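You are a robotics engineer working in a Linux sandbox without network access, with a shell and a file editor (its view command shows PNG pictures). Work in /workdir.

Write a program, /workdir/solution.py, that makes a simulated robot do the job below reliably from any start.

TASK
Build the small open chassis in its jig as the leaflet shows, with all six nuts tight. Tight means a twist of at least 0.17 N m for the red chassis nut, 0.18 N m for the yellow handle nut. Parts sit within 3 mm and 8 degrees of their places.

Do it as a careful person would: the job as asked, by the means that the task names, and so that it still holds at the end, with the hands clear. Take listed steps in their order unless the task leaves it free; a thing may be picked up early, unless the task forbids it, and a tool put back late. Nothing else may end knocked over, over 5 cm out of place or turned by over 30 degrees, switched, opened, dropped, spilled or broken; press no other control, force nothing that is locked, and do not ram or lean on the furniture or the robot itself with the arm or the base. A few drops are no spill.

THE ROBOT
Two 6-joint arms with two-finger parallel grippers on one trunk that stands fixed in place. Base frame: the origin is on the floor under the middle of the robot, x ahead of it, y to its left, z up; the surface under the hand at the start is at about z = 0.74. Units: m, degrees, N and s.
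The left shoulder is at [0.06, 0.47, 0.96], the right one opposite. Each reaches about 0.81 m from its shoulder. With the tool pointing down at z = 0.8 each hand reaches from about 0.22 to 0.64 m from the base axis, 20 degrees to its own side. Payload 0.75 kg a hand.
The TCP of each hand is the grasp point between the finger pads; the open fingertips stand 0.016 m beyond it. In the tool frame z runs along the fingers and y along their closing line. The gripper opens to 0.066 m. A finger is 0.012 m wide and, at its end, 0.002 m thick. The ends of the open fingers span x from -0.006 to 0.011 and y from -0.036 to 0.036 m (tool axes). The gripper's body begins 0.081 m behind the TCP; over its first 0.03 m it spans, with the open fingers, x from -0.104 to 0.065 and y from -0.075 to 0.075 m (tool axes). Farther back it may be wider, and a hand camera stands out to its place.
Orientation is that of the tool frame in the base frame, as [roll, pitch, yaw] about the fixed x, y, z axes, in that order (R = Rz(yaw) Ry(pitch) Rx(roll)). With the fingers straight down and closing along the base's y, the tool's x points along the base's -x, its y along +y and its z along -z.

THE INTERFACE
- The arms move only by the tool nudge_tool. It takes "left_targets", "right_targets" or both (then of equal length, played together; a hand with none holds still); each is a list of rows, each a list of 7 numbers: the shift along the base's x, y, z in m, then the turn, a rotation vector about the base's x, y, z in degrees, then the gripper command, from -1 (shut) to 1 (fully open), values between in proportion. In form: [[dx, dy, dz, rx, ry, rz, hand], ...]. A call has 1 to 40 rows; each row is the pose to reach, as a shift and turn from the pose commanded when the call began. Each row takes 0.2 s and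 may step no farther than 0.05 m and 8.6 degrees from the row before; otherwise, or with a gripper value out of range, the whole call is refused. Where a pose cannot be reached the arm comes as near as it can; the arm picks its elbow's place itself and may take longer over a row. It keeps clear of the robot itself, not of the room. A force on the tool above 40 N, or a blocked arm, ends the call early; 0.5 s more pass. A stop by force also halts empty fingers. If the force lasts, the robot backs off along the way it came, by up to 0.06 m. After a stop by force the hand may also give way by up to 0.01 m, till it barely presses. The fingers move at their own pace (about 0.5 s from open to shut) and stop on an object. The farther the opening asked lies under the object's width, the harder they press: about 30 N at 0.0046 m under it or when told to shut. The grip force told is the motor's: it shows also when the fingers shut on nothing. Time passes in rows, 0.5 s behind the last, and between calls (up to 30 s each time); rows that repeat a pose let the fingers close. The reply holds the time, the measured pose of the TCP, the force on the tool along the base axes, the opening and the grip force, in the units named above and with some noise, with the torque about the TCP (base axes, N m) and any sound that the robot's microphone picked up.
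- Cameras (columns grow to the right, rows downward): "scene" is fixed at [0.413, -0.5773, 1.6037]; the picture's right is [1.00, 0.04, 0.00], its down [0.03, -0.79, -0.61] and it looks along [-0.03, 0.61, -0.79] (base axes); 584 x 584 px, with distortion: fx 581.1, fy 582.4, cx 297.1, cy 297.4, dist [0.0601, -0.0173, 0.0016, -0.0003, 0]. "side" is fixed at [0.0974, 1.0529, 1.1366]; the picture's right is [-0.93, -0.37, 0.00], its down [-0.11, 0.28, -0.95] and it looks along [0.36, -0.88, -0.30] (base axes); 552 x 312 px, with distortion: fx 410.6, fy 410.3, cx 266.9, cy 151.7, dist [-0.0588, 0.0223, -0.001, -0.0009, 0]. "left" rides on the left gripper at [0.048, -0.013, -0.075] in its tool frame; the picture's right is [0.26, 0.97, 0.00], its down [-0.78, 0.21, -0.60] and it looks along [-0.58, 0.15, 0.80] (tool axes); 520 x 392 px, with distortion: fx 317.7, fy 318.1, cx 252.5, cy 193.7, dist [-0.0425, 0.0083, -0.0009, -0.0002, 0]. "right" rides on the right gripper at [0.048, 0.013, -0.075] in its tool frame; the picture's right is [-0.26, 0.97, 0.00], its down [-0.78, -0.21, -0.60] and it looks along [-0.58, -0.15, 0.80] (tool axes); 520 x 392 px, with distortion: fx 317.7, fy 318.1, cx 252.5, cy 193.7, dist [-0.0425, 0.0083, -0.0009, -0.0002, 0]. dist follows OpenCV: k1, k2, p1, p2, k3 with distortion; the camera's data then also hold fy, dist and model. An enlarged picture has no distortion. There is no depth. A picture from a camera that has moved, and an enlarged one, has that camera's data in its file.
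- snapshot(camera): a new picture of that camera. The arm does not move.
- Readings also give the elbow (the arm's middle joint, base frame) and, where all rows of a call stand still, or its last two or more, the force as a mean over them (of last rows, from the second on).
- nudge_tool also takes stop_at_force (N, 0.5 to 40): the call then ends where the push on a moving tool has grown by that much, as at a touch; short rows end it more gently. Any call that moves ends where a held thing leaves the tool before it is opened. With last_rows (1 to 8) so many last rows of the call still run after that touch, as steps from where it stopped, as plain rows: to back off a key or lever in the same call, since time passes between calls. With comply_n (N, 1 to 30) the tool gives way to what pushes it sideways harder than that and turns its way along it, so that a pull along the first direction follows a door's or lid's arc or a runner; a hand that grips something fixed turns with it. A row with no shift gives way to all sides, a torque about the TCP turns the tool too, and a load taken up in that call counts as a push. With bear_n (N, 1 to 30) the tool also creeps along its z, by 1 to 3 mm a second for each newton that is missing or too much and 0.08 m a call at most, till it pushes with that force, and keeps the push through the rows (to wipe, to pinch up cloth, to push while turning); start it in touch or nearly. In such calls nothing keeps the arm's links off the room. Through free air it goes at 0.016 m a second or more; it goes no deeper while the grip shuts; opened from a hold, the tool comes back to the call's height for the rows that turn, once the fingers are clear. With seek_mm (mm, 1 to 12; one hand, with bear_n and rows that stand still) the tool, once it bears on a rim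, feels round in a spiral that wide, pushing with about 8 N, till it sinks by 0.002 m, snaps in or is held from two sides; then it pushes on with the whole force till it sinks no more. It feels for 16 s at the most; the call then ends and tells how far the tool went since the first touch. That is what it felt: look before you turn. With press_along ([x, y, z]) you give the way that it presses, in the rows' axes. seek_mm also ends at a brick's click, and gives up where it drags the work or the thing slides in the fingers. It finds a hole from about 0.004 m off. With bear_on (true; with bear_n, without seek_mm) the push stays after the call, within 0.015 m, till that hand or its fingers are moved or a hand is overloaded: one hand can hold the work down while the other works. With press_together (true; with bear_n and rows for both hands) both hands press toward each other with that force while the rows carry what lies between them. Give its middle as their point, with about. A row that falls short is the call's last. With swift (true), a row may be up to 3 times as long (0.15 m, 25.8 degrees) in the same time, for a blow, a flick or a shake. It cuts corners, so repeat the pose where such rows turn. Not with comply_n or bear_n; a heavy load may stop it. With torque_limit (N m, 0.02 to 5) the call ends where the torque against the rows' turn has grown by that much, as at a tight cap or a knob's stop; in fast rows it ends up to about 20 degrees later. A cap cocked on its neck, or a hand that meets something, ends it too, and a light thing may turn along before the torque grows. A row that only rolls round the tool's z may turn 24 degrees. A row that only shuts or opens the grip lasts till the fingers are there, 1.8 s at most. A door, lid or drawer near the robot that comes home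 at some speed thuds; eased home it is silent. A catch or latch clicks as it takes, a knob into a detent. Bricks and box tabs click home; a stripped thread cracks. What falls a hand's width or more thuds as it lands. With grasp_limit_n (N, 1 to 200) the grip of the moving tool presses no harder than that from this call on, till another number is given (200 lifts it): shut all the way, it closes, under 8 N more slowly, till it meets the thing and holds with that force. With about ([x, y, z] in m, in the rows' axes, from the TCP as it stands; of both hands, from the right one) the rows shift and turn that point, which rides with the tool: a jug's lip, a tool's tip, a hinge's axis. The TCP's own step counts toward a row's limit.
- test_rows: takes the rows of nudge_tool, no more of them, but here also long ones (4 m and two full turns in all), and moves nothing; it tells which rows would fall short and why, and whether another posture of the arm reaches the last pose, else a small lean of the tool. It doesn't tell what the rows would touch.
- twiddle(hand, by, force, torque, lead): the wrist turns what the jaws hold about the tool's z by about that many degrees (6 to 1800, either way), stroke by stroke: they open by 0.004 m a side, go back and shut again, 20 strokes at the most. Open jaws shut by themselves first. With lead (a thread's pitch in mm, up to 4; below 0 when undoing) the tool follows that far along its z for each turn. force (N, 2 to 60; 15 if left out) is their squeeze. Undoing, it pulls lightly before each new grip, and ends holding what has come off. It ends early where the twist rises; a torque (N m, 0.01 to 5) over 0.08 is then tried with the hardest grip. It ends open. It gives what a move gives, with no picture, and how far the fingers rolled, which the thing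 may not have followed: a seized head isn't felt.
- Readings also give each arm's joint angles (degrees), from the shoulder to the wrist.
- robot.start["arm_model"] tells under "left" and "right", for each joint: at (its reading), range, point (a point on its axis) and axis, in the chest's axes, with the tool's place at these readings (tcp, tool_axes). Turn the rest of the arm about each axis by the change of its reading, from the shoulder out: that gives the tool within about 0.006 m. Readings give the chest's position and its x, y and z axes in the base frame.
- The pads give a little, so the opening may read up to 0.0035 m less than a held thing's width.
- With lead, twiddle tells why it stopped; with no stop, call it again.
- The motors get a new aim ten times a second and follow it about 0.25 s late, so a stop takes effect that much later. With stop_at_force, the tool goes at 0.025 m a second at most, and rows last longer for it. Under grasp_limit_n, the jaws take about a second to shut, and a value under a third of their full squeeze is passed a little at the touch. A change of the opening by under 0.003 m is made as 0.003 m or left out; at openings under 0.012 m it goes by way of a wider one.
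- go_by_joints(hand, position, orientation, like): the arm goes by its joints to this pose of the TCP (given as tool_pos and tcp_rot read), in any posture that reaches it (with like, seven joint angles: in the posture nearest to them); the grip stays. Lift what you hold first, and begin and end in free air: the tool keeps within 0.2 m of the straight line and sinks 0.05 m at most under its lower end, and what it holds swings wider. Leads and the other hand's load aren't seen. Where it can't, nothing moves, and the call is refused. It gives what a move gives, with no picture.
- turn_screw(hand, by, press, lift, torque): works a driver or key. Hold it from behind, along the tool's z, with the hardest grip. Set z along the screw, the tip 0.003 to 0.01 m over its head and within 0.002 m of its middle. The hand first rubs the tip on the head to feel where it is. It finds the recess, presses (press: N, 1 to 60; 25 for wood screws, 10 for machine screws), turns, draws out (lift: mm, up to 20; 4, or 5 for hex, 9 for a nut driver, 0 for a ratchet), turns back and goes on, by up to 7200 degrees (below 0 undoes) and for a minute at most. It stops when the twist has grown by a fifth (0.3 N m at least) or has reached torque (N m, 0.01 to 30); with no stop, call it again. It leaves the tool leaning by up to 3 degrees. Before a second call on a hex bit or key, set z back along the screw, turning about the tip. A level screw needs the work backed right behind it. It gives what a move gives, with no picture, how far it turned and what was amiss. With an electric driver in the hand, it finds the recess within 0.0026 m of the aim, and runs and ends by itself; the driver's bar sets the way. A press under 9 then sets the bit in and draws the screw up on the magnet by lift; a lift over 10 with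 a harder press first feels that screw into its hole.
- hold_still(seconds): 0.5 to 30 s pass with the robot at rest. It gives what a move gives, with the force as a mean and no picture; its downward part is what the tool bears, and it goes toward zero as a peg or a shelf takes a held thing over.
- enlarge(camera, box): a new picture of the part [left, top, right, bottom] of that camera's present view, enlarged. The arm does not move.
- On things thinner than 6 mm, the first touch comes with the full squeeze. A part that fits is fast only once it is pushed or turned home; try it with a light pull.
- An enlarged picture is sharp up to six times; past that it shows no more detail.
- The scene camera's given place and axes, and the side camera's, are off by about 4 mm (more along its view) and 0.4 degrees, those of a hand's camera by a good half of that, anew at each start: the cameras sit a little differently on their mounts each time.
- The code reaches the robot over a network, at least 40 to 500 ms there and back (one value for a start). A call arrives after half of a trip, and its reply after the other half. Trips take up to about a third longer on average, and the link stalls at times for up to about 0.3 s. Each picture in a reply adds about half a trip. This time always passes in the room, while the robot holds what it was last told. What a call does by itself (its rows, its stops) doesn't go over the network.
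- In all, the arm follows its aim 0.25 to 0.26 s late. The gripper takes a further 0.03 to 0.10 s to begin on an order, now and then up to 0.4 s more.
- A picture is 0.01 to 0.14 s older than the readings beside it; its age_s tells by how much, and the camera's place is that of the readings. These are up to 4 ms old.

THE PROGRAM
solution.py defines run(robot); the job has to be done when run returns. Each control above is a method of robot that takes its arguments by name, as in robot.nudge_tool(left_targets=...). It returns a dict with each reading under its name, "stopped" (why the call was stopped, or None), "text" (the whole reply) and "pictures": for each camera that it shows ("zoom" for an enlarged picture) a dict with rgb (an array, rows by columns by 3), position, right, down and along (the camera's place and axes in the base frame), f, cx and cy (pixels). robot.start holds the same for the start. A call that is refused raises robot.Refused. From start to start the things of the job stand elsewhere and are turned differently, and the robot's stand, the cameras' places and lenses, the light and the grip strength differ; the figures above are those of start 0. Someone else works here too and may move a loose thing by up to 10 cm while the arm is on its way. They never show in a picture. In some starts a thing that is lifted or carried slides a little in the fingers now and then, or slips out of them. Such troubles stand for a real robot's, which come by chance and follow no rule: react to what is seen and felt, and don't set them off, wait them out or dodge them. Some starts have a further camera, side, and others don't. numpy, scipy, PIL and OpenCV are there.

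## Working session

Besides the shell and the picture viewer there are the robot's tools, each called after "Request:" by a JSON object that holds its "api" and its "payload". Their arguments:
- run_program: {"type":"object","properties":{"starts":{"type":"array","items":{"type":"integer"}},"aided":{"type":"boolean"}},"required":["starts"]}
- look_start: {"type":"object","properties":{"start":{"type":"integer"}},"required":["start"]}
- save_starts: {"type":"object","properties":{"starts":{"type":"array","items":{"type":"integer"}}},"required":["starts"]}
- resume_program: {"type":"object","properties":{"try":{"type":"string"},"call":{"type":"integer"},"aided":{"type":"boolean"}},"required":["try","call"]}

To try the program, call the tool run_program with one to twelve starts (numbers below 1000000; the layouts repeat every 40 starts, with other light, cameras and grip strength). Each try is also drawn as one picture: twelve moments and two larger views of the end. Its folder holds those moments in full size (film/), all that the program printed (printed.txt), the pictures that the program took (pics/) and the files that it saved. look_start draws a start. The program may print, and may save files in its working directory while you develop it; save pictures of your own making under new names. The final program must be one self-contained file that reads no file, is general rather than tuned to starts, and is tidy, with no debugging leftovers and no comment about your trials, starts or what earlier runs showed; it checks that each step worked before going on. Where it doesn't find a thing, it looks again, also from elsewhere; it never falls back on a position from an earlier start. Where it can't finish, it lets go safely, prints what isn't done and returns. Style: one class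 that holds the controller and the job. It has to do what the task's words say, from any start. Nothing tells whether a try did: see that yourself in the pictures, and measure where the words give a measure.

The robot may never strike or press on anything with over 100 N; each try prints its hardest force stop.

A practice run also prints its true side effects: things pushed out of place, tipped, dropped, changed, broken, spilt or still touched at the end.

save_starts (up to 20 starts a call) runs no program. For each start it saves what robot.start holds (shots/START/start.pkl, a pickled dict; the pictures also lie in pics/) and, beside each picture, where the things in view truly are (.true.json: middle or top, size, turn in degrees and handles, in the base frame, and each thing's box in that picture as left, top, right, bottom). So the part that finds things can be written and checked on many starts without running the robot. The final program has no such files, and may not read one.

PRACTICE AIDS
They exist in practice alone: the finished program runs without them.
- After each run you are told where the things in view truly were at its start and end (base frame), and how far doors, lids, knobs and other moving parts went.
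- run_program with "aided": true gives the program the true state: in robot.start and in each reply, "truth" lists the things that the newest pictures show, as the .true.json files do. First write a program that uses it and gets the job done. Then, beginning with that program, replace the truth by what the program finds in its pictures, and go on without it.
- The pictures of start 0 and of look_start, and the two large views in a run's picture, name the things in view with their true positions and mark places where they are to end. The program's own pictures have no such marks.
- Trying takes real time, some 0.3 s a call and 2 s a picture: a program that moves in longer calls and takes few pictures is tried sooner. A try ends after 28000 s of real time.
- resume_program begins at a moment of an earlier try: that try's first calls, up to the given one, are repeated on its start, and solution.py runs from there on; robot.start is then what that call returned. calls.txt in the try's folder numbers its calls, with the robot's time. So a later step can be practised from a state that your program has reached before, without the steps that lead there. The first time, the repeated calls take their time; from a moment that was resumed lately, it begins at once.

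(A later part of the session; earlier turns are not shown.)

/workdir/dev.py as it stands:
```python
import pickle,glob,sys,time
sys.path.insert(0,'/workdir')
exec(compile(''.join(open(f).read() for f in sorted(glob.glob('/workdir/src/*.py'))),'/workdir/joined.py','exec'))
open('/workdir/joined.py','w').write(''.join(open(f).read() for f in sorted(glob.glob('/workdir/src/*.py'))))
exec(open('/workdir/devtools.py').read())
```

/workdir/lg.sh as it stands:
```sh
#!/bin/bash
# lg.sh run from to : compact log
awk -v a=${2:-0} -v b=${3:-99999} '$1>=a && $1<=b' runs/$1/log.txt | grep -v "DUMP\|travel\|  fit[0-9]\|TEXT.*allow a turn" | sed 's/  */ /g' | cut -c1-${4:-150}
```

```bash
cd /workdir; cat src/d_vision.py src/d_vision2.py
```

```text
# ---------------------------------------------------------------- looking at edges
# A view is a picture with a pinhole lens; its eye holds the camera's pose (x right, y down, z ahead),
# and its screens are the parts of the robot as they stood when it was taken.

def project(view, points):
    local = apply(inverse(view.eye.pose), points)
    depth = np.maximum(local[..., 2], 1e-3)
    return local[..., :2] / depth[..., None] * view.f + view.centre, depth


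def in_picture(view, pixels, border=0):
    size = np.array(view.rgb.shape[1::-1])
    return ((pixels >= border) & (pixels <= size - 1 - border)).all(-1)


def world_solids(bodies):
    """Planes, middles and sizes of the bodies' solids; a body's blur is how much larger it is taken to be."""
    planes, middles, reaches = [], [], []
    for body in bodies:
        normals = body.shape.planes[..., :3] @ body.pose[:3, :3].T
        grow = getattr(body, "blur", -0.3 * MM)
        planes.append(np.dstack([normals, body.shape.planes[..., 3] + normals @ body.pose[:3, 3] + grow]))
        middles.append(apply(body.pose, body.shape.middles))
        reaches.append(body.shape.reaches + 2 * max(grow, 0))
    return np.vstack(planes), np.vstack(middles), np.concatenate(reaches)


def hidden(points, origin, solids):
    """Which points a solid hides from the origin; one that holds the origin hides nothing."""
    planes, middles, reaches = solids
    rays = points - origin
    length = norm(rays)
    ahead = unit(rays) @ (middles - origin).T
    near = (norm(middles - origin) ** 2 - ahead ** 2 < reaches ** 2) & (ahead > -reaches)
    ray, solid = np.nonzero(near & (ahead - reaches < length[:, None]))
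    rate = np.einsum("nkj,nj->nk", planes[solid, :, :3], rays[ray])
    rate[np.abs(rate) < 1e-12] = 1e-12
    share = (planes[..., 3] - planes[..., :3] @ origin)[solid] / rate
    enter = np.where(rate < 0, share, 0).max(1)
    leave = np.where(rate > 0, share, 1).min(1)
    result = np.zeros(len(points), bool)
    result[ray[(enter > 0) & (enter < np.minimum(leave, 1))]] = True
    return result


def outline_points(shape, origin, pick):
    """Where the picked edge samples show from an origin in the shape's frame, and to which side their paint lies."""
    point, tangent, face1, face2 = shape.point[pick], shape.tangent[pick], shape.face1[pick], shape.face2[pick]
    radius, side = shape.radius[pick], shape.side[pick]
    sight = unit(origin - point)
    facing1, facing2 = (sight * face1).sum(1), (sight * face2).sum(1)
    across = unit(np.cross(tangent, sight))
    mark = (face1 * face2).sum(1) > 0.9999
    middle = unit(face1 + face2)
    outward = across * np.where(side != 0, side, np.where(mark, 1, np.sign((across * middle).sum(1))))[:, None]
    crease = (np.minimum(facing1, facing2) > 0) & ~mark
    shown = (np.maximum(facing1, facing2) > np.where(mark, 0.15, 0.03)) | (side != 0)
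    point = point + radius[:, None] * np.where(crease[:, None], middle, outward)
    weight = shape.weight[pick] * np.where(crease & (radius > 0.5 * MM), 0.15, 1.0)
    weight = weight * np.where(crease & (shape.paint[pick] == BLACK), 0.2, 1.0)
    return point, outward, shown, crease, weight


def visible_samples(view, body, solids, spacing=3.0):
    """The body's edge samples that the view should show, thinned to about one in so many pixels."""
    shape, origin = body.shape, view.eye.pose[:3, 3]
    scale = view.f * MM / max(norm(origin - body.pose[:3, 3]), 0.05)
    share = min(1.0, scale / spacing)
    pick = np.nonzero((np.arange(len(shape.point)) * 0.618034) % 1 < share)[0]
    local, outward, shown, crease, weight = outline_points(shape, apply(inverse(body.pose), origin), pick)
    world = apply(body.pose, local)
    pixels, depth = project(view, world)
    keep = np.nonzero(shown & (depth > 0.02) & in_picture(view, pixels, 4))[0]
    if solids is not None and len(keep):
        keep = keep[~hidden(world[keep], origin, solids)]
    ahead = project(view, world[keep] + 0.1 * MM * shape.tangent[pick[keep]] @ body.pose[:3, :3].T)[0]
    aside = project(view, world[keep] + 0.1 * MM * outward[keep] @ body.pose[:3, :3].T)[0]
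    run = unit(ahead - pixels[keep])
    normal = np.c_[run[:, 1], -run[:, 0]]
    normal *= np.where(((aside - pixels[keep]) * normal).sum(1) < 0, -1, 1)[:, None]
    return Record(view=view, body=body, pick=pick[keep], local=local[keep], pixels=pixels[keep], normal=normal,
                  paint=shape.paint[pick[keep]], crease=crease[keep], weight=weight[keep], scale=view.f / depth[keep])


def paint_match(paint, rgb):
    """How well colours (0 to 255, last axis) fit a paint, from 0 to 1."""
    r, g, b = np.moveaxis(rgb + 8.0, -1, 0)
    if paint == RED:
        value = np.minimum(r / g - 1.5, (b / g - 0.68) * 4)
    elif paint == YELLOW:
        value = np.minimum(g / b - 1.55, (g / r - 0.62) * 5)
    elif paint == BLUE:
        value = b / r - 1.45
    elif paint == ORANGE:
        value = np.minimum(np.minimum(r / g - 1.3, g / b - 1.05), (0.7 - g / r) * 5) * 1.5
    elif paint == WOOD:
        value = np.minimum((r / b - 1.1) * 3, np.minimum((g / r - 0.72) * 5, 2.2 - r / b))
    elif paint == BLACK:
        value = (75 - np.maximum(np.maximum(r, g), b)) / 60
    else:
        return np.ones(rgb.shape[:-1], np.float32)
    return np.clip(value / 0.35, 0, 1)


def find_steps(samples, reach, count=4):
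    """Searches across each sample for steps in colour; adds their offsets (pixels) and their merits."""
    half = int(np.ceil(reach)) + 3
    offsets = np.arange(-half, half + 1)
    spots = (samples.pixels[:, None] + offsets[:, None] * samples.normal[:, None]).astype(np.float32)
    run = samples.normal[:, None, ::-1].astype(np.float32) * np.float32([1.2, -1.2])
    colour = sum(cv2.remap(samples.view.smooth, spots + k * run, None, cv2.INTER_LINEAR, borderMode=cv2.BORDER_REPLICATE)
                 for k in (-1, 0, 1)) / 3
    slope = norm(colour[:, 2:] - colour[:, :-2])
    before, middle, after = slope[:, 1:-3], slope[:, 2:-2], slope[:, 3:-1]
    inner, outer = colour[:, 1:-5], colour[:, 5:-1]
    contrast = np.maximum(middle - samples.view.grain, 0) / (25 + colour[:, 3:-3].mean(-1))
    merit = contrast ** 2 / (contrast ** 2 + 0.1 ** 2) * (middle >= before) * (middle > after)
    for paint in np.unique(samples.paint[samples.paint != ANY]):
        rows = samples.paint == paint
        inside, outside = inner[rows], outer[rows]
        if paint == DARKER:
            fit = inside.sum(-1) < outside.sum(-1)
        else:
            beyond = paint_match(paint, outside)
            if paint == BLACK:
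                beyond = inside.sum(-1) > outside.sum(-1)
            fit = paint_match(paint, inside) * np.where(samples.crease[rows, None], beyond, 1 - 0.7 * beyond)
        merit[rows] *= 0.03 + 0.97 * fit
    place = offsets[3:-3] + np.clip(0.5 * (after - before) / np.maximum(2 * middle - before - after, 1e-6), -0.5, 0.5)
    best = np.argsort(-merit, axis=1)[:, :count]
    samples.offset = np.take_along_axis(place, best, 1)
    samples.merit = np.take_along_axis(merit, best, 1)


def match_steps(samples, spread):
    """Soft match of samples to their steps: misfit (pixels), trust in it, and the samples' world points."""
    world = apply(samples.body.pose, samples.local)
    slid = ((project(samples.view, world)[0] - samples.pixels) * samples.normal).sum(1)
    gaps = samples.offset - slid[:, None]
    odds = samples.merit * np.exp(-0.5 * (gaps / spread[:, None]) ** 2)
    total = odds.sum(1)
    return (odds * gaps).sum(1) / (total + 1e-12), total / (total + 0.2), world


def fit_edges(views, bodies, priors, others=(), start=3 * MM, spacing=3.0):
    """Moves bodies and eyes till the bodies' edges lie on those in the views.

    priors: (thing, expected pose, its covariance) for each body or eye that may move; others only hide things.
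    Leaves on each of these its covariance, and on each body the share and number of samples that were found."""
    slot = {id(thing): 6 * k for k, (thing, _, _) in enumerate(priors)}
    width = start
    while True:
        last = width < 0.3 * MM
        screens = [world_solids([*bodies, *others, *view.screens]) for view in views]
        sets = [visible_samples(view, body, solids, spacing if width < 1.5 * MM else 2 * spacing)
                for view, solids in zip(views, screens) for body in bodies]
        sets = [s for s in sets if len(s.pick)]
        for samples in sets:
            find_steps(samples, np.clip(2.5 * width * samples.scale.mean(), 3, 70))
        for shrink in (1.0, 0.85, 0.7, 0.6, 0.5):
            matrix, vector = np.zeros((6 * len(priors),) * 2), np.zeros(6 * len(priors))
            for thing, expected, covariance in priors:
                span = slice(slot[id(thing)], slot[id(thing)] + 6)
                matrix[span, span] = np.linalg.inv(covariance)
                vector[span] = matrix[span, span] @ difference(expected, thing.pose)
            for samples in sets:
                spread = np.maximum(width * shrink * samples.scale, 0.8)
                samples.misfit, samples.trust, world = match_steps(samples, spread)
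                eye = samples.view.eye
                tilt = (samples.normal * (samples.pixels - samples.view.centre)).sum(1) / samples.view.f
                push = (np.c_[samples.normal, -tilt] * samples.scale[:, None]) @ eye.pose[:3, :3].T
                free = [(thing, sign) for thing, sign in ((samples.body, 1), (eye, -1)) if id(thing) in slot]
                if not free:
                    continue
                rows = np.hstack([sign * np.c_[push, np.cross(world - thing.pose[:3, 3], push)] for thing, sign in free])
                index = np.concatenate([slot[id(thing)] + np.arange(6) for thing, _ in free])
                weight = samples.weight * samples.trust / (spread ** 2 + (0.25 * MM * samples.scale) ** 2)
                matrix[np.ix_(index, index)] += rows.T @ (rows * weight[:, None])
                vector[index] += rows.T @ (weight * samples.misfit)
            step = np.linalg.solve(matrix, vector)
            for thing, _, _ in priors:
                thing.pose = moved(thing.pose, step[slot[id(thing)]:slot[id(thing)] + 6])
        if last:
            break
        width *= 0.5
    covariance = np.linalg.inv(matrix)
    for thing, _, _ in priors:
        span = slice(slot[id(thing)], slot[id(thing)] + 6)
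        thing.covariance = covariance[span, span]
    for thing in [*bodies, *(v.eye for v in views)]:
        own = [s for s in sets if thing is s.body or thing is s.view.eye]
        thing.seen = sum((s.weight * s.trust).sum() for s in own)
        thing.match = thing.seen / (sum(s.weight.sum() for s in own) + 5)
    return sets


def make_view(picture, eye, screens):
    rgb = np.ascontiguousarray(picture["rgb"][..., :3])
    smooth = cv2.GaussianBlur(rgb.astype(np.float32), (0, 0), 0.7)
    grain = 1.2 * np.median(norm(smooth[::4, 2::2] - smooth[::4, :-2:2]))
    return Record(rgb=rgb, smooth=smooth, grain=grain, eye=eye, screens=screens, f=picture["f"],
                  centre=np.array([picture["cx"], picture["cy"]]))


def camera_pose(picture):
    axes = np.array([picture["right"], picture["down"], picture["along"]], float).T
    return pose(picture["position"], Rotation.from_matrix(axes).as_matrix())


def aim_roughly(view, body, span):
    """Turns the view's eye by the picture shift, up to span at the body, that lays most of its edges on edges."""
    samples = visible_samples(view, body, None, 4)
    if len(samples.pick) < 10:
        return
    reach = int(span * samples.scale.mean())
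    slopes = cv2.Sobel(view.smooth, -1, 1, 0), cv2.Sobel(view.smooth, -1, 0, 1)
    sector = np.round(np.arctan2(samples.normal[:, 1], samples.normal[:, 0]) / np.pi * 8).astype(int) % 8
    votes = np.zeros((2 * reach + 1,) * 2, np.float32)
    for k in range(8):
        edges = np.pad(cv2.GaussianBlur(edge_strength(view.smooth, slopes, k * np.pi / 8), (0, 0), 2.0), reach)
        for (u, v), weight in zip(samples.pixels[sector == k].round().astype(int), samples.weight[sector == k]):
            votes += weight * edges[v:v + 2 * reach + 1, u:u + 2 * reach + 1]
    down, right = (np.array(np.unravel_index(votes.argmax(), votes.shape)) - reach) / view.f
    view.eye.pose = moved(view.eye.pose, np.r_[0, 0, 0, view.eye.pose[:3, :3] @ [down, -right, 0]])


def edge_strength(image, slopes, angle):
    """From 0 to 1, how clearly the image steps along the given direction."""
    c, s = np.float32(np.cos(angle)), np.float32(np.sin(angle))
    along, across = norm(slopes[0] * c + slopes[1] * s), norm(slopes[1] * c - slopes[0] * s)
    contrast = np.maximum(along - across, 0) / (25 + image.mean(-1))
    return contrast / (contrast + 0.5)


def plan_view(view, height, xs, ys):
    """The view laid flat on a level plane; rows run along xs, columns along ys. Also tells which cells it holds."""
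    points = np.stack(np.broadcast_arrays(xs[:, None], ys[None], height), -1)
    pixels, depth = project(view, points)
    image = cv2.remap(view.smooth, pixels.astype(np.float32), None, cv2.INTER_LINEAR, borderMode=cv2.BORDER_REPLICATE)
    return image, in_picture(view, pixels) & (depth > 0.02)


def box_corners(body):
    return apply(body.pose, list(itertools.product(*zip(body.shape.low, body.shape.high))))


def on_table(shift, turn, height=1e-5, tilt=1e-5):
    """The covariance of a pose that is free mainly in the table's plane."""
    return np.diag([shift, shift, height, tilt, tilt, turn]) ** 2


def in_space(shift, turn):
    return on_table(shift, turn, shift, turn)


def lying_doubt(part, shift, turn):
    """The covariance of a loose part's pose; one that is not level may be off in height and tilt, too."""
    return on_table(shift, turn, 1.5 * MM, 5 * DEG) if tilt_of(part.pose) > DEG else on_table(shift, turn)


# ---------------------------------------------------------------- searching for parts

def search_maps(view, scale):
    """Sharp and blunt maps of the view's edges in eight directions, maps of its paints, and hints where to search."""
    def widened(image, size):
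        size = 2 * max(1, int(round(size * scale))) + 1
        return cv2.dilate(image.astype(np.float32), cv2.getStructuringElement(cv2.MORPH_ELLIPSE, (size, size)))
    slopes = cv2.Sobel(view.smooth, -1, 1, 0), cv2.Sobel(view.smooth, -1, 0, 1)
    edges = np.array([edge_strength(view.smooth, slopes, k * np.pi / 8) for k in range(8)])
    paints = np.array([paint_match(paint, view.smooth) for paint in range(8)], np.float32)
    hints = [widened(paint, 3 * MM) > 0.5 for paint in paints]
    busy = cv2.GaussianBlur(edges.max(0), (0, 0), 8 * MM * scale)
    hints[ANY] = busy > 0.07 + np.percentile(busy, 15)
    return Record(sharp=np.array([cv2.GaussianBlur(e, (0, 0), 0.4 * MM * scale) for e in edges]), paints=paints, hints=hints,
                  blunt=np.array([cv2.GaussianBlur(widened(e, MM), (0, 0), 0.7 * MM * scale) for e in edges]))


def boundless(view):
    """The same view as if its picture had no border."""
    return Record(eye=view.eye, f=view.f, centre=view.centre + 5000, rgb=np.broadcast_to(0, (10000, 10000)))


def template_scores(view, edges, paints, body, shifts):
    """How well the body's edges and paints fit maps of the view, for each shift of it."""
    scale = view.f * MM / norm(view.eye.pose[:3, 3] - body.pose[:3, 3])
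    samples = visible_samples(boundless(view), body, world_solids([body]), scale * len(body.shape.point) / 200)
    height, width = view.rgb.shape[:2]
    local = apply(inverse(view.eye.pose) @ body.pose, samples.local).T.astype(np.float32)
    x, y, z = local[:, None] + (shifts @ view.eye.pose[:3, :3]).T.astype(np.float32)[..., None]
    u, v = (a / z * np.float32(view.f) + np.float32(centre + 0.5) for a, centre in zip((x, y), view.centre))
    inside = (u > 8) & (u < width - 8) & (v > 8) & (v < height - 8)
    index = np.where(inside, v.astype(np.int32) * width + u.astype(np.int32), 8 * width + 8)
    sector = np.round(np.arctan2(samples.normal[:, 1], samples.normal[:, 0]) / np.pi * 8).astype(int) % 8
    inward = np.round(-samples.normal * min(2.5 * scale, 7)).astype(int) @ [1, width]
    paint = paints.take(index + (samples.paint * height * width + inward))
    fits = edges.take(index + sector * height * width) * (0.1 + 0.9 * paint) * inside
    return fits @ samples.weight / (samples.weight.sum() + 2)


def level_grid(xs, ys):
    x, y = np.meshgrid(xs, ys)
    return np.c_[x.ravel(), y.ravel(), np.zeros(x.size)]


def yaw_step(part):
    """The turn about its core that moves a part's far end by a millimetre."""
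    return MM / norm((apply(part.pose, part.shape.cloud) - core_of(part))[:, :2]).max()


def snap(view, maps, part, span, swing):
    """Shifts a part by up to span and turns it till its end has moved by up to swing, to where it fits the view best."""
    steps, centre, options = np.arange(-span, span + MM / 2, MM), pose(core_of(part)), []
    shifts = level_grid(steps, steps)
    for yaw in np.arange(-swing, swing + MM / 2, 1.5 * MM) / MM * yaw_step(part):
        turned = centre @ pose(rotation=rot_z(yaw)) @ inverse(centre) @ part.pose
        scores = template_scores(view, maps.sharp, maps.paints, new_body(part.kind, turned), shifts)
        options.append((scores.max(), pose(shifts[scores.argmax()]) @ turned))
    part.pose = max(options, key=lambda option: option[0])[1]


def search(view, maps, name, rest, spots, solids, count):
    """The likeliest poses of a part that lies in a resting pose with its core over one of the spots."""
    cores = spots + apply(rest.pose, KINDS[name].core)
    pixels = project(view, cores)[0]
    keep = np.nonzero(in_picture(view, pixels, 4))[0]
    keep = keep[maps.hints[KINDS[name].paint][tuple(pixels[keep, ::-1].astype(int).T)]]
    spots = spots[keep[~hidden(cores[keep], view.eye.pose[:3, 3], solids)]]
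    yaws = np.arange(0, 2 * np.pi / rest.turns, 3.5 * yaw_step(new_body(name, rest.pose)))
    scores, tiles = np.zeros((len(spots), len(yaws))), np.floor(spots[:, :2] / 0.11) @ [1, 100]
    for tile in np.unique(tiles):
        middle = spots[tiles == tile].mean(0)
        for k, yaw in enumerate(yaws):
            body = new_body(name, pose(middle, rot_z(yaw)) @ rest.pose)
            scores[tiles == tile, k] = template_scores(view, maps.blunt, maps.paints, body, spots[tiles == tile] - middle)
    found, best = [], scores.max(1)
    while len(found) < count and best.max(initial=0) > 0.33:
        k = best.argmax()
        found.append(new_body(name, pose(spots[k], rot_z(yaws[scores[k].argmax()])) @ rest.pose))
        snap(view, maps, found[-1], 12 * MM, 10.5 * MM)
        best[norm(spots - spots[k]) < 0.018] = 0
    return found


def agreement(views, part, others, doubt=2 * MM):
    """How well a part matches in all the views that should show it, each of which may be a little off."""
    seen, weight = 0.0, 10.0
    for view in views:
        if in_picture(view, project(view, box_corners(part))[0]).any():
            twin = new_body(part.kind, part.pose)
            sets = fit_edges([view], [twin], [(twin, part.pose, on_table(doubt, 1.5 * DEG))], others, doubt)
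            seen, weight = seen + twin.seen, weight + sum(samples.weight.sum() for samples in sets)
    return seen / weight
```

```bash
cd /workdir; sed -n 1268,1287p runs/032_start81/calls.txt | cut -c1-150; ls runs/032_start81/pics | wc -l; ls runs/032_start81/pics | tail -3; cat dbg.py; grep -n "def overlaps" -A12 src/*.py; cat st.py
```

```text
1268 2121.7 s nudge_tool
1269 2123.3 s nudge_tool
1270 2124.6 s nudge_tool
1271 2124.7 s enlarge
1272 2124.9 s enlarge
1273 2128.6 s nudge_tool
1274 2131.0 s nudge_tool
1275 2131.2 s enlarge
1276 2132.6 s hold_still
1277 2135.0 s nudge_tool
1278 2144.0 s nudge_tool
1279 2145.8 s nudge_tool
1280 2155.9 s nudge_tool
1281 2158.8 s nudge_tool
1282 2160.0 s nudge_tool
1283 2160.1 s enlarge
1284 2160.3 s enlarge
1285 2160.5 s enlarge
1286 2191.7 s hold_still
1287 2201.0 s nudge_tool
1210
990_zoom.png
991_zoom.json
991_zoom.png
from dev import *
exec(open('/workdir/expbase.py').read())
def log(*a): print(*a)
def state(d,call): return X.load(Record(),glob.glob(f'runs/{d}/state_{call}_*')[0])

from util import loadpic
def picmap(d):
    calls=[int(l.split()[0]) for l in open(f'runs/{d}/calls.txt') if l.split()[3:4]==['enlarge']]
    pics=sorted(glob.glob(f'runs/{d}/pics/*_zoom.png'),key=lambda f:int(f.split('/')[-1].split('_')[0]))
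    return dict(zip(calls[-len(pics):],pics))
class Replay:
    """gives stored replies by call number"""
    class Refused(Exception): pass
    def __init__(s,d,x):
        s.pics=picmap(d); s.x=x; s.replies={}
        if os.path.exists(f'runs/{d}/replies.pkl'):
            f=open(f'runs/{d}/replies.pkl','rb')
            try:
                while True: k,r=pickle.load(f); s.replies[k]=r
            except EOFError: pass
    def enlarge(s,**k): return dict(pictures=dict(zoom=loadpic(s.pics[s.x.ncall])))
    def __getattr__(s,name):
        return lambda **k: s.replies[s.x.ncall]
def replay(d,call):
    s=state(d,call); s.robot=Replay(d,s); s.save=False; return s
def at_picture(s,arm,call):
    p=loadpic(s.robot.pics[call]); arm.q=joints_for(inverse(arm.shoulder)@camera_pose(p)@inverse(arm.given_mount)); s.update_tool(arm); s.ncall=call-1
src/e_arm.py:196:def overlaps(part, others):
src/e_arm.py-197-    """Whether a part would reach well into others; it is lifted a little, lest their faces lie flush."""
src/e_arm.py-198-    points = apply(raised(part.pose, 3 * MM), np.vstack([part.shape.cloud, part.shape.middles]))
src/e_arm.py-199-    return point_distance(points, world_solids(others), MM) < -1.5 * MM
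src/e_arm.py-200-
src/e_arm.py-201-
import sys,cv2,numpy as np
d=sys.argv[1]; ims=[cv2.imread(f'runs/{d}/fit{int(k):03d}.jpg') for k in sys.argv[2:]]
w=max(i.shape[1] for i in ims); ims=[np.pad(i,((0,0),(0,w-i.shape[1]),(0,0))) for i in ims]
cv2.imwrite('/tmp/v.png',np.vstack(ims))
```

```bash
cd /workdir; ./lg.sh 032_start50 1225 1500 170
```

```text
1235 2196s felt 21.5/11(-0-0.4) 21.5/9(-1-0.0) 21.5/10(-1-0.1) 21.5/10(-1-0.0) 21.5/7(-1+0.0) 21.5/9(-1+0.0) 21.5/11(-1-0.0) 21.5/10(-1-0.1) 21.5/9(-1-0.0) 21.5/9(-1+0.0)
1235 2196s PULLED True
1237 2199s felt o-1
1240 2199s measured red [-0.2 -0.5 0.6 0.1 -0.2 -2.0] F [2.0 -1.0 -6.8] gap 31.3
1240 2199s TIGHT red [-60.1 89.6 63.2 0.0 -0.2 13.0]
1241 2202s PLAN carrier right cost 4.3 w 18.000000000000004 tip [-30.0 0.0 5.4] lean 35 from [3.4 -230.7 0.0 0.0 0.0 174.9] to [-0.0 -35.0 42.6 0.0 0.0 0.0] 10.7s
1252 2249s settle 0 q3 102 [0.2 1.0 5.2 0.1 -0.4 -0.0]
1255 2255s picked gap 17.1 sq 20.1 tips in part [31.1 0.0 5.4]
1260 2264s measured carrier [-0.6 -2.0 18.2 -0.1 -0.2 0.2] F [0.9 2.3 4.4] gap 17.1
1274 2282s settle 14 q3 42 [0.5 0.9 4.1 1.2 -0.4 0.0]
1277 2282s measured carrier [-0.0 0.4 14.4 1.2 -0.3 -0.4] F [6.9 15.9 -7.1] gap 17.1
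1277 2282s settle 0 q3 42 [0.2 0.8 4.7 1.2 -0.3 -0.1]
1281 2286s measured carrier [-0.2 -0.9 8.3 0.5 -0.1 -0.2] F [-4.2 -9.6 4.3] gap 17.1
1285 2290s measured carrier [-0.1 -0.2 7.9 0.3 -0.4 -0.1] F [-3.1 -5.3 4.0] gap 17.1
1289 2294s measured carrier [0.5 0.5 20.2 0.9 -0.7 -0.4] F [9.4 24.3 -5.9] gap 17.1
1294 2301s settle 5 q3 43 [0.3 1.3 5.8 1.6 -0.8 0.0]
1297 2301s measured carrier [0.3 1.2 16.3 1.6 -0.9 -0.3] F [9.0 24.8 -7.1] gap 17.1
1297 2301s settle 0 q3 43 [0.5 1.7 6.6 1.6 -0.9 0.1]
1301 2306s measured carrier [-0.1 -1.0 7.6 0.8 -0.8 -0.2] F [-3.4 -10.7 5.8] gap 17.1
1305 2310s measured carrier [-0.0 -0.1 6.7 0.5 -1.7 -0.1] F [-6.1 -18.0 5.1] gap 17.1
1309 2313s measured carrier [0.8 0.4 14.5 0.6 -2.2 -0.2] F [1.3 2.7 -6.8] gap 17.1
1320 2337s settle 11 q3 41 [0.9 1.2 6.8 1.0 -0.0 -0.1]
1323 2337s measured carrier [0.5 -0.2 16.6 1.0 0.1 -0.5] F [1.3 1.3 -3.4] gap 17.1
1327 2344s settle 4 q3 41 [0.6 1.3 5.3 0.9 -0.1 0.1]
1331 2346s measured carrier [-0.1 -0.9 8.4 0.3 -0.1 -0.5] F [-1.0 -0.7 3.2] gap 17.1
1335 2350s measured carrier [-0.1 -0.8 7.4 -0.0 -1.0 -0.4] F [-6.8 -18.6 4.3] gap 17.1
1339 2353s measured carrier [0.5 -0.3 17.4 0.3 -1.3 -0.5] F [1.2 1.9 -7.1] gap 17.1
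1341 2358s settle 2 q3 39 [0.7 1.4 6.0 0.7 -0.9 0.2]
1344 2358s measured carrier [-0.3 2.3 15.9 0.7 -1.0 -0.1] F [1.8 2.3 2.9] gap 17.1
1345 2361s settle 1 q3 40 [0.5 0.4 3.5 0.3 -0.9 0.1]
1348 2361s measured carrier [-0.7 0.5 13.8 0.3 -0.9 -0.3] F [3.6 10.0 -4.2] gap 17.1
1352 2368s settle 4 q3 40 [0.3 0.8 4.2 0.4 -0.9 0.1]
1356 2369s measured carrier [-0.1 -1.4 7.6 -0.1 -0.8 -0.4] F [-5.7 -13.9 5.2] gap 17.1
1360 2373s measured carrier [-0.1 -1.4 6.8 -0.0 -1.7 -0.4] F [2.7 7.0 3.1] gap 17.1
1364 2377s measured carrier [0.5 -0.7 18.1 0.3 -2.0 -0.5] F [4.0 7.4 -8.0] gap 17.1
1371 2387s settle 7 q3 39 [1.0 1.4 6.1 1.2 -0.7 -0.3]
1374 2387s measured carrier [1.2 1.3 16.1 1.2 -0.6 -0.7] F [-5.6 -11.5 -2.0] gap 17.1
1375 2390s settle 1 q3 39 [0.5 0.9 5.6 0.9 -0.6 -0.0]
1379 2392s measured carrier [0.2 0.1 8.2 0.4 -0.6 -0.5] F [0.6 2.6 3.9] gap 17.1
1383 2396s measured carrier [-0.1 0.2 7.5 0.2 -0.9 -0.4] F [-3.7 -6.3 4.5] gap 17.3
1387 2399s measured carrier [0.6 1.1 19.6 0.5 -1.1 -0.4] F [1.4 2.6 -7.8] gap 17.3
1400 2416s settle 13 q3 40 [0.0 0.9 5.3 1.1 -0.3 -0.0]
1403 2416s measured carrier [-0.7 0.4 15.3 1.1 -0.3 -0.4] F [4.0 11.3 -6.8] gap 17.3
1403 2416s settle 0 q3 40 [0.3 1.4 5.6 1.1 -0.3 0.0]
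1407 2421s measured carrier [-0.1 -1.4 8.1 0.9 -0.3 -0.4] F [3.2 7.3 1.8] gap 17.3
1411 2425s measured carrier [-0.1 -1.4 7.9 0.9 -0.4 -0.4] F [-3.0 -7.4 4.8] gap 17.3
1415 2428s measured carrier [1.2 0.5 19.7 1.3 -0.8 -0.5] F [6.7 13.8 -6.1] gap 17.3
1424 2440s settle 9 q3 37 [0.6 1.4 6.4 0.6 0.1 -0.1]
1427 2440s measured carrier [0.9 0.8 16.6 0.6 0.1 -0.5] F [-2.2 -4.0 2.8] gap 17.3
1431 2447s settle 4 q3 36 [0.7 1.3 6.0 0.1 0.2 -0.1]
1435 2449s measured carrier [-0.2 -1.0 8.3 -0.4 0.3 -0.4] F [-3.1 -10.0 4.2] gap 17.3
1439 2453s measured carrier [-0.1 -0.9 8.3 -0.4 0.3 -0.5] F [-2.8 -5.5 5.4] gap 17.3
1443 2456s measured carrier [0.5 0.6 18.8 -0.3 0.2 -0.5] F [2.0 2.3 -8.1] gap 17.3
1447 2463s settle 4 q3 34 [0.8 1.0 4.1 -0.3 0.3 0.2]
1450 2463s measured carrier [0.6 2.2 13.9 -0.3 0.3 -0.1] F [7.1 17.6 -3.0] gap 17.3
1458 2474s settle 8 q3 31 [0.5 0.7 3.6 -0.8 0.7 -0.3]
1462 2476s measured carrier [-0.1 -0.2 7.7 -1.5 0.9 -0.8] F [-8.1 -21.2 2.9] gap 17.3
1466 2480s measured carrier [-0.1 -0.1 7.7 -1.6 1.0 -0.8] F [4.2 11.9 4.0] gap 17.3
1470 2483s measured carrier [0.5 1.5 21.4 -1.3 0.8 -0.8] F [0.3 1.2 -7.1] gap 17.3
1470 2483s SETBACK RuntimeError('the board carrier does not enter its place') < next_step:2383 next_step:2307 next_step:2146 deliver:2270 deliver:1900 insert:1924
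1477 2493s measured carrier [-1.6 1.6 21.1 -0.0 3.8 0.6] F [0.3 2.7 3.3] gap 17.1
```

```bash
cd /workdir; grep -h "PLAN\|SETBACK\|DELIVERED\|LANDING" runs/032_start50/log.txt | awk '$1>=1240' | sed 's/  */ /g' | cut -c1-170; grep "DELIVERED long\|DELIVERED foot" runs/032_start50/log.txt; grep "fit1[2-3][0-9] " runs/032_start50/log.txt | cut -c1-150 | head -12; sed -n 60,193p src/c_parts.py
```

```text
1241 2202s PLAN carrier right cost 4.3 w 18.000000000000004 tip [-30.0 0.0 5.4] lean 35 from [3.4 -230.7 0.0 0.0 0.0 174.9] to [-0.0 -35.0 42.6 0.0 0.0 0.0] 10.7s
1470 2483s SETBACK RuntimeError('the board carrier does not enter its place') < next_step:2383 next_step:2307 next_step:2146 deliver:2270 deliver:1900 insert:1924
1689 2731s SETBACK RuntimeError('the board carrier does not enter its place') < next_step:2383 next_step:2307 next_step:2146 deliver:2270 deliver:1900 insert:1924
1929 2999s SETBACK RuntimeError('the board carrier does not enter its place') < next_step:2383 next_step:2307 next_step:2146 deliver:2270 deliver:1900 insert:1924
1941 3024s DELIVERED carrier [-169.2 1.0 0.0 -0.0 -0.0 -67.6] False
1942 3025s PLAN carrier left cost 1.9 w 18.000000000000004 tip [30.0 0.0 2.5] lean 0 from [-169.2 1.0 0.0 -0.0 -0.0 -67.6] to [-0.0 -35.0 42.6 0.0 0.0 0.0] 0.2s
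2167 3285s SETBACK RuntimeError('the board carrier does not enter its place') < next_step:2383 next_step:2307 next_step:2146 deliver:2270 deliver:1900 insert:1924
2178 3307s DELIVERED carrier [51.1 338.7 -0.0 0.0 -0.0 -0.0] False
2179 3308s PLAN carrier left cost 1.6 w 18.000000000000004 tip [-20.0 0.0 3.4] lean 10 from [51.1 338.7 -0.0 0.0 -0.0 -0.0] to [-0.0 -35.0 42.6 0.0 0.0 0.0] 0.2s
2405 3556s SETBACK RuntimeError('the board carrier does not enter its place') < next_step:2383 next_step:2307 next_step:2146 deliver:2270 deliver:1900 insert:1924
2635 3805s SETBACK RuntimeError('the board carrier does not enter its place') < next_step:2383 next_step:2307 next_step:2146 deliver:2270 deliver:1900 insert:1924
2839 4055s SETBACK RuntimeError('the board carrier does not go down onto its seat') < next_step:2383 next_step:2307 next_step:2146 deliver:2270 deliver:1900 insert:1925 p
2850 4077s DELIVERED carrier [49.3 339.7 -0.0 0.0 0.0 -0.1] False
2851 4079s PLAN carrier left cost 2.1 w 18.000000000000004 tip [-40.0 0.0 2.5] lean 0 from [49.3 339.7 -0.0 0.0 0.0 -0.1] to [-0.0 -35.0 42.6 0.0 0.0 0.0] 0.2s
2942 4190s DELIVERED carrier [-0.3 -34.7 42.6 0.0 -0.0 -0.4] True
2943 4193s PLAN carrier right cost 2.1 w 18.000000000000004 tip [0.0 0.0 2.5] lean 0 from [30.2 -288.6 -0.0 0.0 -0.0 10.9] to [-170.2 -219.9 0.0 0.0 0.0 90.0] relay 13.3s
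2967 4259s DELIVERED carrier [-170.2 -218.0 0.0 0.0 0.0 90.0] False
2968 4261s PLAN carrier left cost 2.0 w 18.000000000000004 tip [0.0 0.0 4.6] lean 25 from [-170.2 -218.0 0.0 0.0 0.0 90.0] to [0.0 35.0 42.5 0.0 0.0 0.0] 0.1s
3012 4333s DELIVERED carrier [-0.1 34.5 42.5 -0.0 -0.0 -179.9] True
3013 4337s PLAN upright left cost 0.9 w 20.0 tip [0.0 0.0 45.7] lean 20 from [-77.4 470.0 -0.0 0.0 0.0 77.1] to [-0.1 -90.0 62.6 0.0 0.0 0.0] 0.0s
3060 4411s DELIVERED upright [-0.3 -91.0 62.6 0.0 -0.0 0.0] True
3061 4414s PLAN upright left cost 0.0 w 20.0 tip [0.0 0.0 44.0] lean 0 from [-200.3 291.1 -0.0 0.0 -0.0 60.2] to [0.1 90.0 62.5 0.0 0.0 0.0] 0.0s
3099 4470s DELIVERED upright [-0.2 88.5 62.5 0.0 0.0 90.0] True
3100 4473s PLAN handle left cost 0.3 w 16.0 tip [-8.0 0.0 24.4] lean 5 from [-97.6 -128.4 0.0 0.0 0.0 169.0] to [0.0 0.0 122.5 0.0 0.0 90.0] 0.1s
3172 4561s DELIVERED handle [-0.1 -1.2 122.5 0.0 0.0 90.0] True
3173 4565s PLAN yellow right cost 0.7 w 30.0 tip [0.0 0.0 7.7] lean 20 from [69.5 -451.1 0.0 0.0 -0.0 37.1] to [-0.1 -90.0 132.6 0.0 0.0 0.0] 0.1s
  92   255s DELIVERED foot [59.7 -89.7 8.3 0.0 0.0 89.9] True
 146   329s DELIVERED foot [-59.9 -90.1 8.3 0.0 -0.0 0.3] True
 187   382s DELIVERED foot [60.0 90.1 8.2 0.0 0.0 90.2] True
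 220   432s DELIVERED foot [-60.4 90.1 8.2 0.0 -0.0 0.0] True
 273   507s DELIVERED long [58.7 1.1 22.5 0.0 -0.0 -90.0] True
 334   632s DELIVERED long [-59.7 0.8 22.6 0.0 0.0 90.5] True
1335  2350s     fit120 carrier m=0.68 n=699 d [-0.2 -0.3 0.6 0.0 -0.8 -0.0] sd [0.1 0.1 0.0 0.2 0.0 0.1] eyes [0.61, 0.66, 0.64] [-0.3 -0.3 0.1 -0.0 -
1339  2353s     fit121 carrier m=0.69 n=728 d [0.3 -0.3 0.3 0.1 -0.1 -0.1] sd [0.1 0.1 0.0 0.2 0.0 0.1] eyes [0.62, 0.65, 0.65] [0.3 -0.3 0.2 0.0 0.0 
1344  2358s     fit122 carrier m=0.69 n=728 d [0.1 0.5 -0.2 -0.0 0.0 0.0] sd [0.1 0.1 0.0 0.2 0.0 0.1] eyes [0.62, 0.66, 0.65] [0.1 0.5 -0.2 -0.0 -0.0
1348  2361s     fit123 carrier m=0.68 n=718 d [-0.2 -0.1 0.0 0.0 -0.0 -0.1] sd [0.1 0.1 0.0 0.2 0.0 0.1] eyes [0.62, 0.65, 0.65] [-0.2 0.1 -0.1 -0.0 -
1356  2369s     fit124 carrier m=0.67 n=700 d [-0.1 -0.1 -0.2 0.0 0.1 0.1] sd [0.1 0.1 0.0 0.2 0.0 0.1] eyes [0.61, 0.66, 0.65] [-0.0 -0.2 0.0 0.0 0.1
1360  2373s     fit125 carrier m=0.67 n=698 d [0.1 0.1 0.6 -0.0 -0.8 -0.1] sd [0.1 0.1 0.0 0.2 0.0 0.1] eyes [0.62, 0.66, 0.65] [0.1 0.1 0.1 -0.0 -0.0
1364  2377s     fit126 carrier m=0.69 n=728 d [0.1 -0.3 0.4 -0.0 -0.1 -0.1] sd [0.1 0.1 0.0 0.2 0.0 0.1] eyes [0.62, 0.66, 0.66] [0.1 -0.1 0.3 0.0 -0.
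1374  2387s     fit127 carrier m=0.69 n=720 d [-0.3 -0.1 -0.5 -0.0 0.1 -0.1] sd [0.1 0.1 0.0 0.2 0.0 0.1] eyes [0.62, 0.66, 0.66] [-0.3 0.0 -0.3 0.0 0
1379  2392s     fit128 carrier m=0.68 n=701 d [0.1 0.1 -0.0 0.0 -0.1 -0.1] sd [0.1 0.1 0.0 0.2 0.0 0.1] eyes [0.62, 0.66, 0.65] [0.1 0.2 -0.2 -0.1 -0.
1383  2396s     fit129 carrier m=0.68 n=709 d [-0.1 0.0 0.3 -0.0 -0.2 0.1] sd [0.1 0.1 0.0 0.2 0.0 0.1] eyes [0.62, 0.66, 0.65] [-0.1 -0.2 0.2 0.0 -0.
1387  2399s     fit130 carrier m=0.69 n=733 d [0.2 -0.3 0.3 0.0 -0.0 -0.0] sd [0.1 0.1 0.0 0.2 0.0 0.1] eyes [0.62, 0.66, 0.66] [0.2 -0.2 0.3 0.0 0.0 
1403  2416s     fit131 carrier m=0.68 n=717 d [0.0 0.2 -0.1 -0.1 0.1 0.0] sd [0.1 0.1 0.0 0.2 0.0 0.1] eyes [0.62, 0.65, 0.66] [-0.0 0.2 0.1 0.0 0.0 0
    add_mark(shape, np.vstack([bore @ turn[:2, :2].T for turn in turns]), UPRIGHT, weight=1.5)
    return finish(shape)


def draw_carrier():
    shape = new_shape()
    add_prism(shape, rectangle(-70, 70, -9, 9), 0, 9, BLUE, rim=(0.7, 1))
    for k in (-1, 1):
        add_hole(shape, k * 60, 3.1, 0, 9)
        add_prism(shape, ring(k * 38, 0, 3.5, 6), 9, 16, rim=(0.5, 0.5), uprights=0.5)
    return finish(shape)


def draw_handle():
    shape = new_shape()
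    for k in (-1, 1):
        add_prism(shape, rectangle(*sorted((k * 79, k * 101)), -10, 10), 0, 10, ORANGE, skip=(2 + k,), rim=(0.7, 1))
        add_hole(shape, k * 90, 3.45, 0, 10)
        add_prism(shape, rectangle(*sorted((k * 64, k * 79)), -8, 8), 0, 10, ORANGE, skip=(1, 3), rim=(0.7, 0.7))
        slope = pose([k * 48.3, 0, 17.6], rot_y(k * np.arctan2(25.2, 31.9)))
        add_prism(shape, rectangle(-20.3, 20.3, -8, 8), -5, 5, ORANGE, slope, skip=(1, 3), rim=(0.1, 0.1))
    add_prism(shape, rectangle(-32.4, 32.4, -8, 8), 25.2, 35.2, ORANGE, skip=(1, 3), rim=(0.3, 0.3))
    return finish(shape)


def draw_nut(radius, height, paint):
    shape = new_shape()
    add_prism(shape, ring(0, 0, radius, 48), COLLAR, height, paint, solid=False, rim=(0.7, 1), uprights=0)
    add_flanks(shape, 0, radius + 0.3, COLLAR, height, paint, 0.5)
    add_flanks(shape, 0, 5, 0, COLLAR, paint, 0.3)
    add_mark(shape, ring(0, 0, 5, 24), 0, -1, 0.7, ANY)
    add_hole(shape, 0, 3.3, 0, height)
    return finish(shape)


def draw_leaflet():
    shape = new_shape()
    add_prism(shape, rectangle(0, 302, -212, 212), -3, 0, frame=pose(rotation=rot_y(-60 * DEG)), rim=(0, 1), uprights=0)
    add_solid(shape, [[2, 0], [190, 0], [153, 260]], -212, 212, pose(rotation=rot_x(90 * DEG)))
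    return finish(shape, 8 * MM)


def draw_bench():
    """The table and the wall behind it, round the jig that is screwed to it."""
    shape = new_shape()
    add_solid(shape, rectangle(-232, 312, -1200, 1200), -100, 0)
    add_solid(shape, rectangle(305, 500, -1200, 1200), -100, 1000)
    return finish(shape, 1.0)


def draw_stand():
    """The plate that carries the arms, in the base frame."""
    shape = new_shape()
    add_solid(shape, rectangle(-200, 172, -620, 620), 600, 842)
    return finish(shape, 1.0)


SHAPES = dict(leaflet=draw_leaflet(), bench=draw_bench(), stand=draw_stand(),
              jig=draw_jig(), foot=draw_foot(), long=draw_long_rail(), cross=draw_cross_rail(), upright=draw_upright(),
              carrier=draw_carrier(), handle=draw_handle(), red=draw_nut(11.6, 15, RED), yellow=draw_nut(14.5, 15.8, YELLOW))


def new_body(kind, where):
    return Record(kind=kind, shape=SHAPES[kind], pose=where, place=None, tight=False, tries=[])


def new_hold(width, tip, spots=(0,), yaws=(0,), cost=0.0, roll=0, level=0):
    """A way to hold a part: over a width, at one of the spots along it, with the fingertips at the height tip.
    For a part that has rolled about its length, this height counts from the given level in the part."""
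    return Record(width=width * MM, tip=tip * MM, spots=np.array(spots) * MM, cost=cost, toppled=roll > 0,
                  yaws=np.add.outer((0, 180) if roll else 0, yaws).ravel() * DEG, frame=pose(EZ * level * MM, rot_x(-roll * DEG)))


def new_kind(name, title, paint, core, turns, holes, pegs, seat, meet, places, yaw, rolls, holds):
    """core: the height of a point amid its paint. turns: in how many ways it looks the same. Its holes meet what
    they go over at the height meet and end at seat; its pegs take later parts; its places are in the jig's frame.
    Its rests are the ways it can lie, upright first and then rolled about its length."""
    rests = []
    for roll in (0, *rolls):
        turned = pose(rotation=rot_x(roll * DEG))
        turned[:3, 3] = -apply(turned, EZ * core * MM) * [1, 1, 0] - EZ * apply(turned, SHAPES[name].cloud)[:, 2].min()
        rests.append(Record(pose=turned, turns=1 if roll % 180 else turns))
    return Record(title=title, paint=paint, core=EZ * core * MM, turns=turns, holds=holds, rests=rests, nut=turns > 4,
                  lever=max(holes[-1], 15 * (turns == 4)) * MM,
                  holes=np.outer(holes, EX) * MM, pegs=np.outer(pegs, EX) * MM, depth=(meet - seat) * MM,
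                  places=[pose(np.array([x, y, seat]) * MM, rot_z(yaw * DEG)) for x, y in places])


CORNERS = [(60, 90), (60, -90), (-60, 90), (-60, -90)]
FLANKS, ENDS, BAYS = [(60, 0), (-60, 0)], [(0, 90), (0, -90)], [(0, 35), (0, -35)]
ROUND = range(0, 180, 15)
FOOT_SEAT = 8.25
LONG_SEAT = FOOT_SEAT + FOOT_TOP
CROSS_SEAT = LONG_SEAT + RAIL
STUD_TIP, PEG_TIP, POST_TIP = FOOT_SEAT + STUD_TOP, LONG_SEAT + PEG_TOP, CROSS_SEAT + POST_TOP
FRAME_TOP = CROSS_SEAT + RAIL
HANDLE_SEAT = FRAME_TOP + UPRIGHT
SHELVES = [("foot", LONG_SEAT), ("long", CROSS_SEAT), ("cross", FRAME_TOP), ("carrier", CROSS_SEAT + 9), ("red", FRAME_TOP + 15)]
KINDS = dict(
    foot=new_kind("foot", "foot", ANY, 7, 4, [0], [0], FOOT_SEAT, JIG_TOP + 4, CORNERS, 0, (90, 100), [
        new_hold(24, 7.5), new_hold(6, 25, yaws=range(0, 90, 15), cost=1), new_hold(24, -5, yaws=[90], roll=90, level=7)]),
    long=new_kind("long", "long rail", BLACK, 10, 2, [-90, 90], [-35, 35], LONG_SEAT, STUD_TIP, FLANKS, 90, (90, 45), [
        new_hold(20, 6, range(-90, 91, 15)), new_hold(5, 21, (-35, 35), ROUND, 9),
        *(new_hold(width, -4, (-80, -60, 0, 60, 80), roll=roll, level=10) for width, roll in ((28, 45), (20, 90)))]),
    cross=new_kind("cross", "cross rail", BLACK, 10, 2, [-60, 60], [0], CROSS_SEAT, STUD_TIP, ENDS, 0, (92, 70, 40), [
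        new_hold(20, 6, range(-60, 61, 10)), new_hold(5, 40, [0], ROUND, 5),
        *(new_hold(width, -4, (-55, -35, 35, 55), roll=roll, level=10) for width, roll in ((28, 45), (20, 90)))]),
    red=new_kind("red", "red nut", RED, 9, 24, [0], [], FRAME_TOP, STUD_TIP, CORNERS, 0, (90, 30, 180), [
        new_hold(24, 6), new_hold(24, -6, yaws=[90], roll=90, level=9), new_hold(24, -1, roll=180, level=9)]),
    carrier=new_kind("carrier", "board carrier", BLUE, 4.5, 2, [-60, 60], [], CROSS_SEAT, PEG_TIP, BAYS, 0, (90, 45, 130, 180), [
        new_hold(18, 2.5, range(-60, 61, 10)), new_hold(6.5, 9.5, (-38, 38), ROUND, 4),
        *(new_hold(9 if roll == 90 else 18, -5, (-55, -20, 0, 20, 55), roll=roll, level=4.5) for roll in (45, 90, 130, 180))]),
    upright=new_kind("upright", "upright", ANY, 30, 4, [0], [], FRAME_TOP, POST_TIP, ENDS, 0, (90,), [
        new_hold(20, 44), *(new_hold(20, -6, yaws=[90], cost=level / 20, roll=90, level=level) for level in (15, 30, 45))]),
    handle=new_kind("handle", "handle", ORANGE, 30, 2, [-90, 90], [], HANDLE_SEAT, POST_TIP, [(0, 0)], 90, (92, 60, 30, 180), [
        new_hold(16, 24, range(-24, 25, 8)), new_hold(10, -4, (-90, -72, 72, 90), roll=90, level=5),
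        *(new_hold(width, tip, (-20, 20), roll=roll, level=30) for width, tip, roll in ((18, -7, 45), (10, -4, 90), (16, -2, 180)))]),
    yellow=new_kind("yellow", "yellow nut", YELLOW, 9, 24, [0], [], HANDLE_SEAT + 10, POST_TIP, ENDS, 0, (90, 23, 180), [
        new_hold(30, 6), new_hold(30, -7, yaws=[90], roll=90, level=10), new_hold(30, -1, roll=180, level=10)]))


def like_turns(name):
    """The turns about its upright axis that leave a part looking the same."""
    return np.array([pose(rotation=rot_z(2 * np.pi * k / KINDS[name].turns)) for k in range(KINDS[name].turns)])


def is_toppled(part):
    return bool(tilt_of(part.pose) > (45 if KINDS[part.kind].turns > 2 else 25) * DEG)


def core_of(part):
    return apply(part.pose, KINDS[part.kind].core)
```

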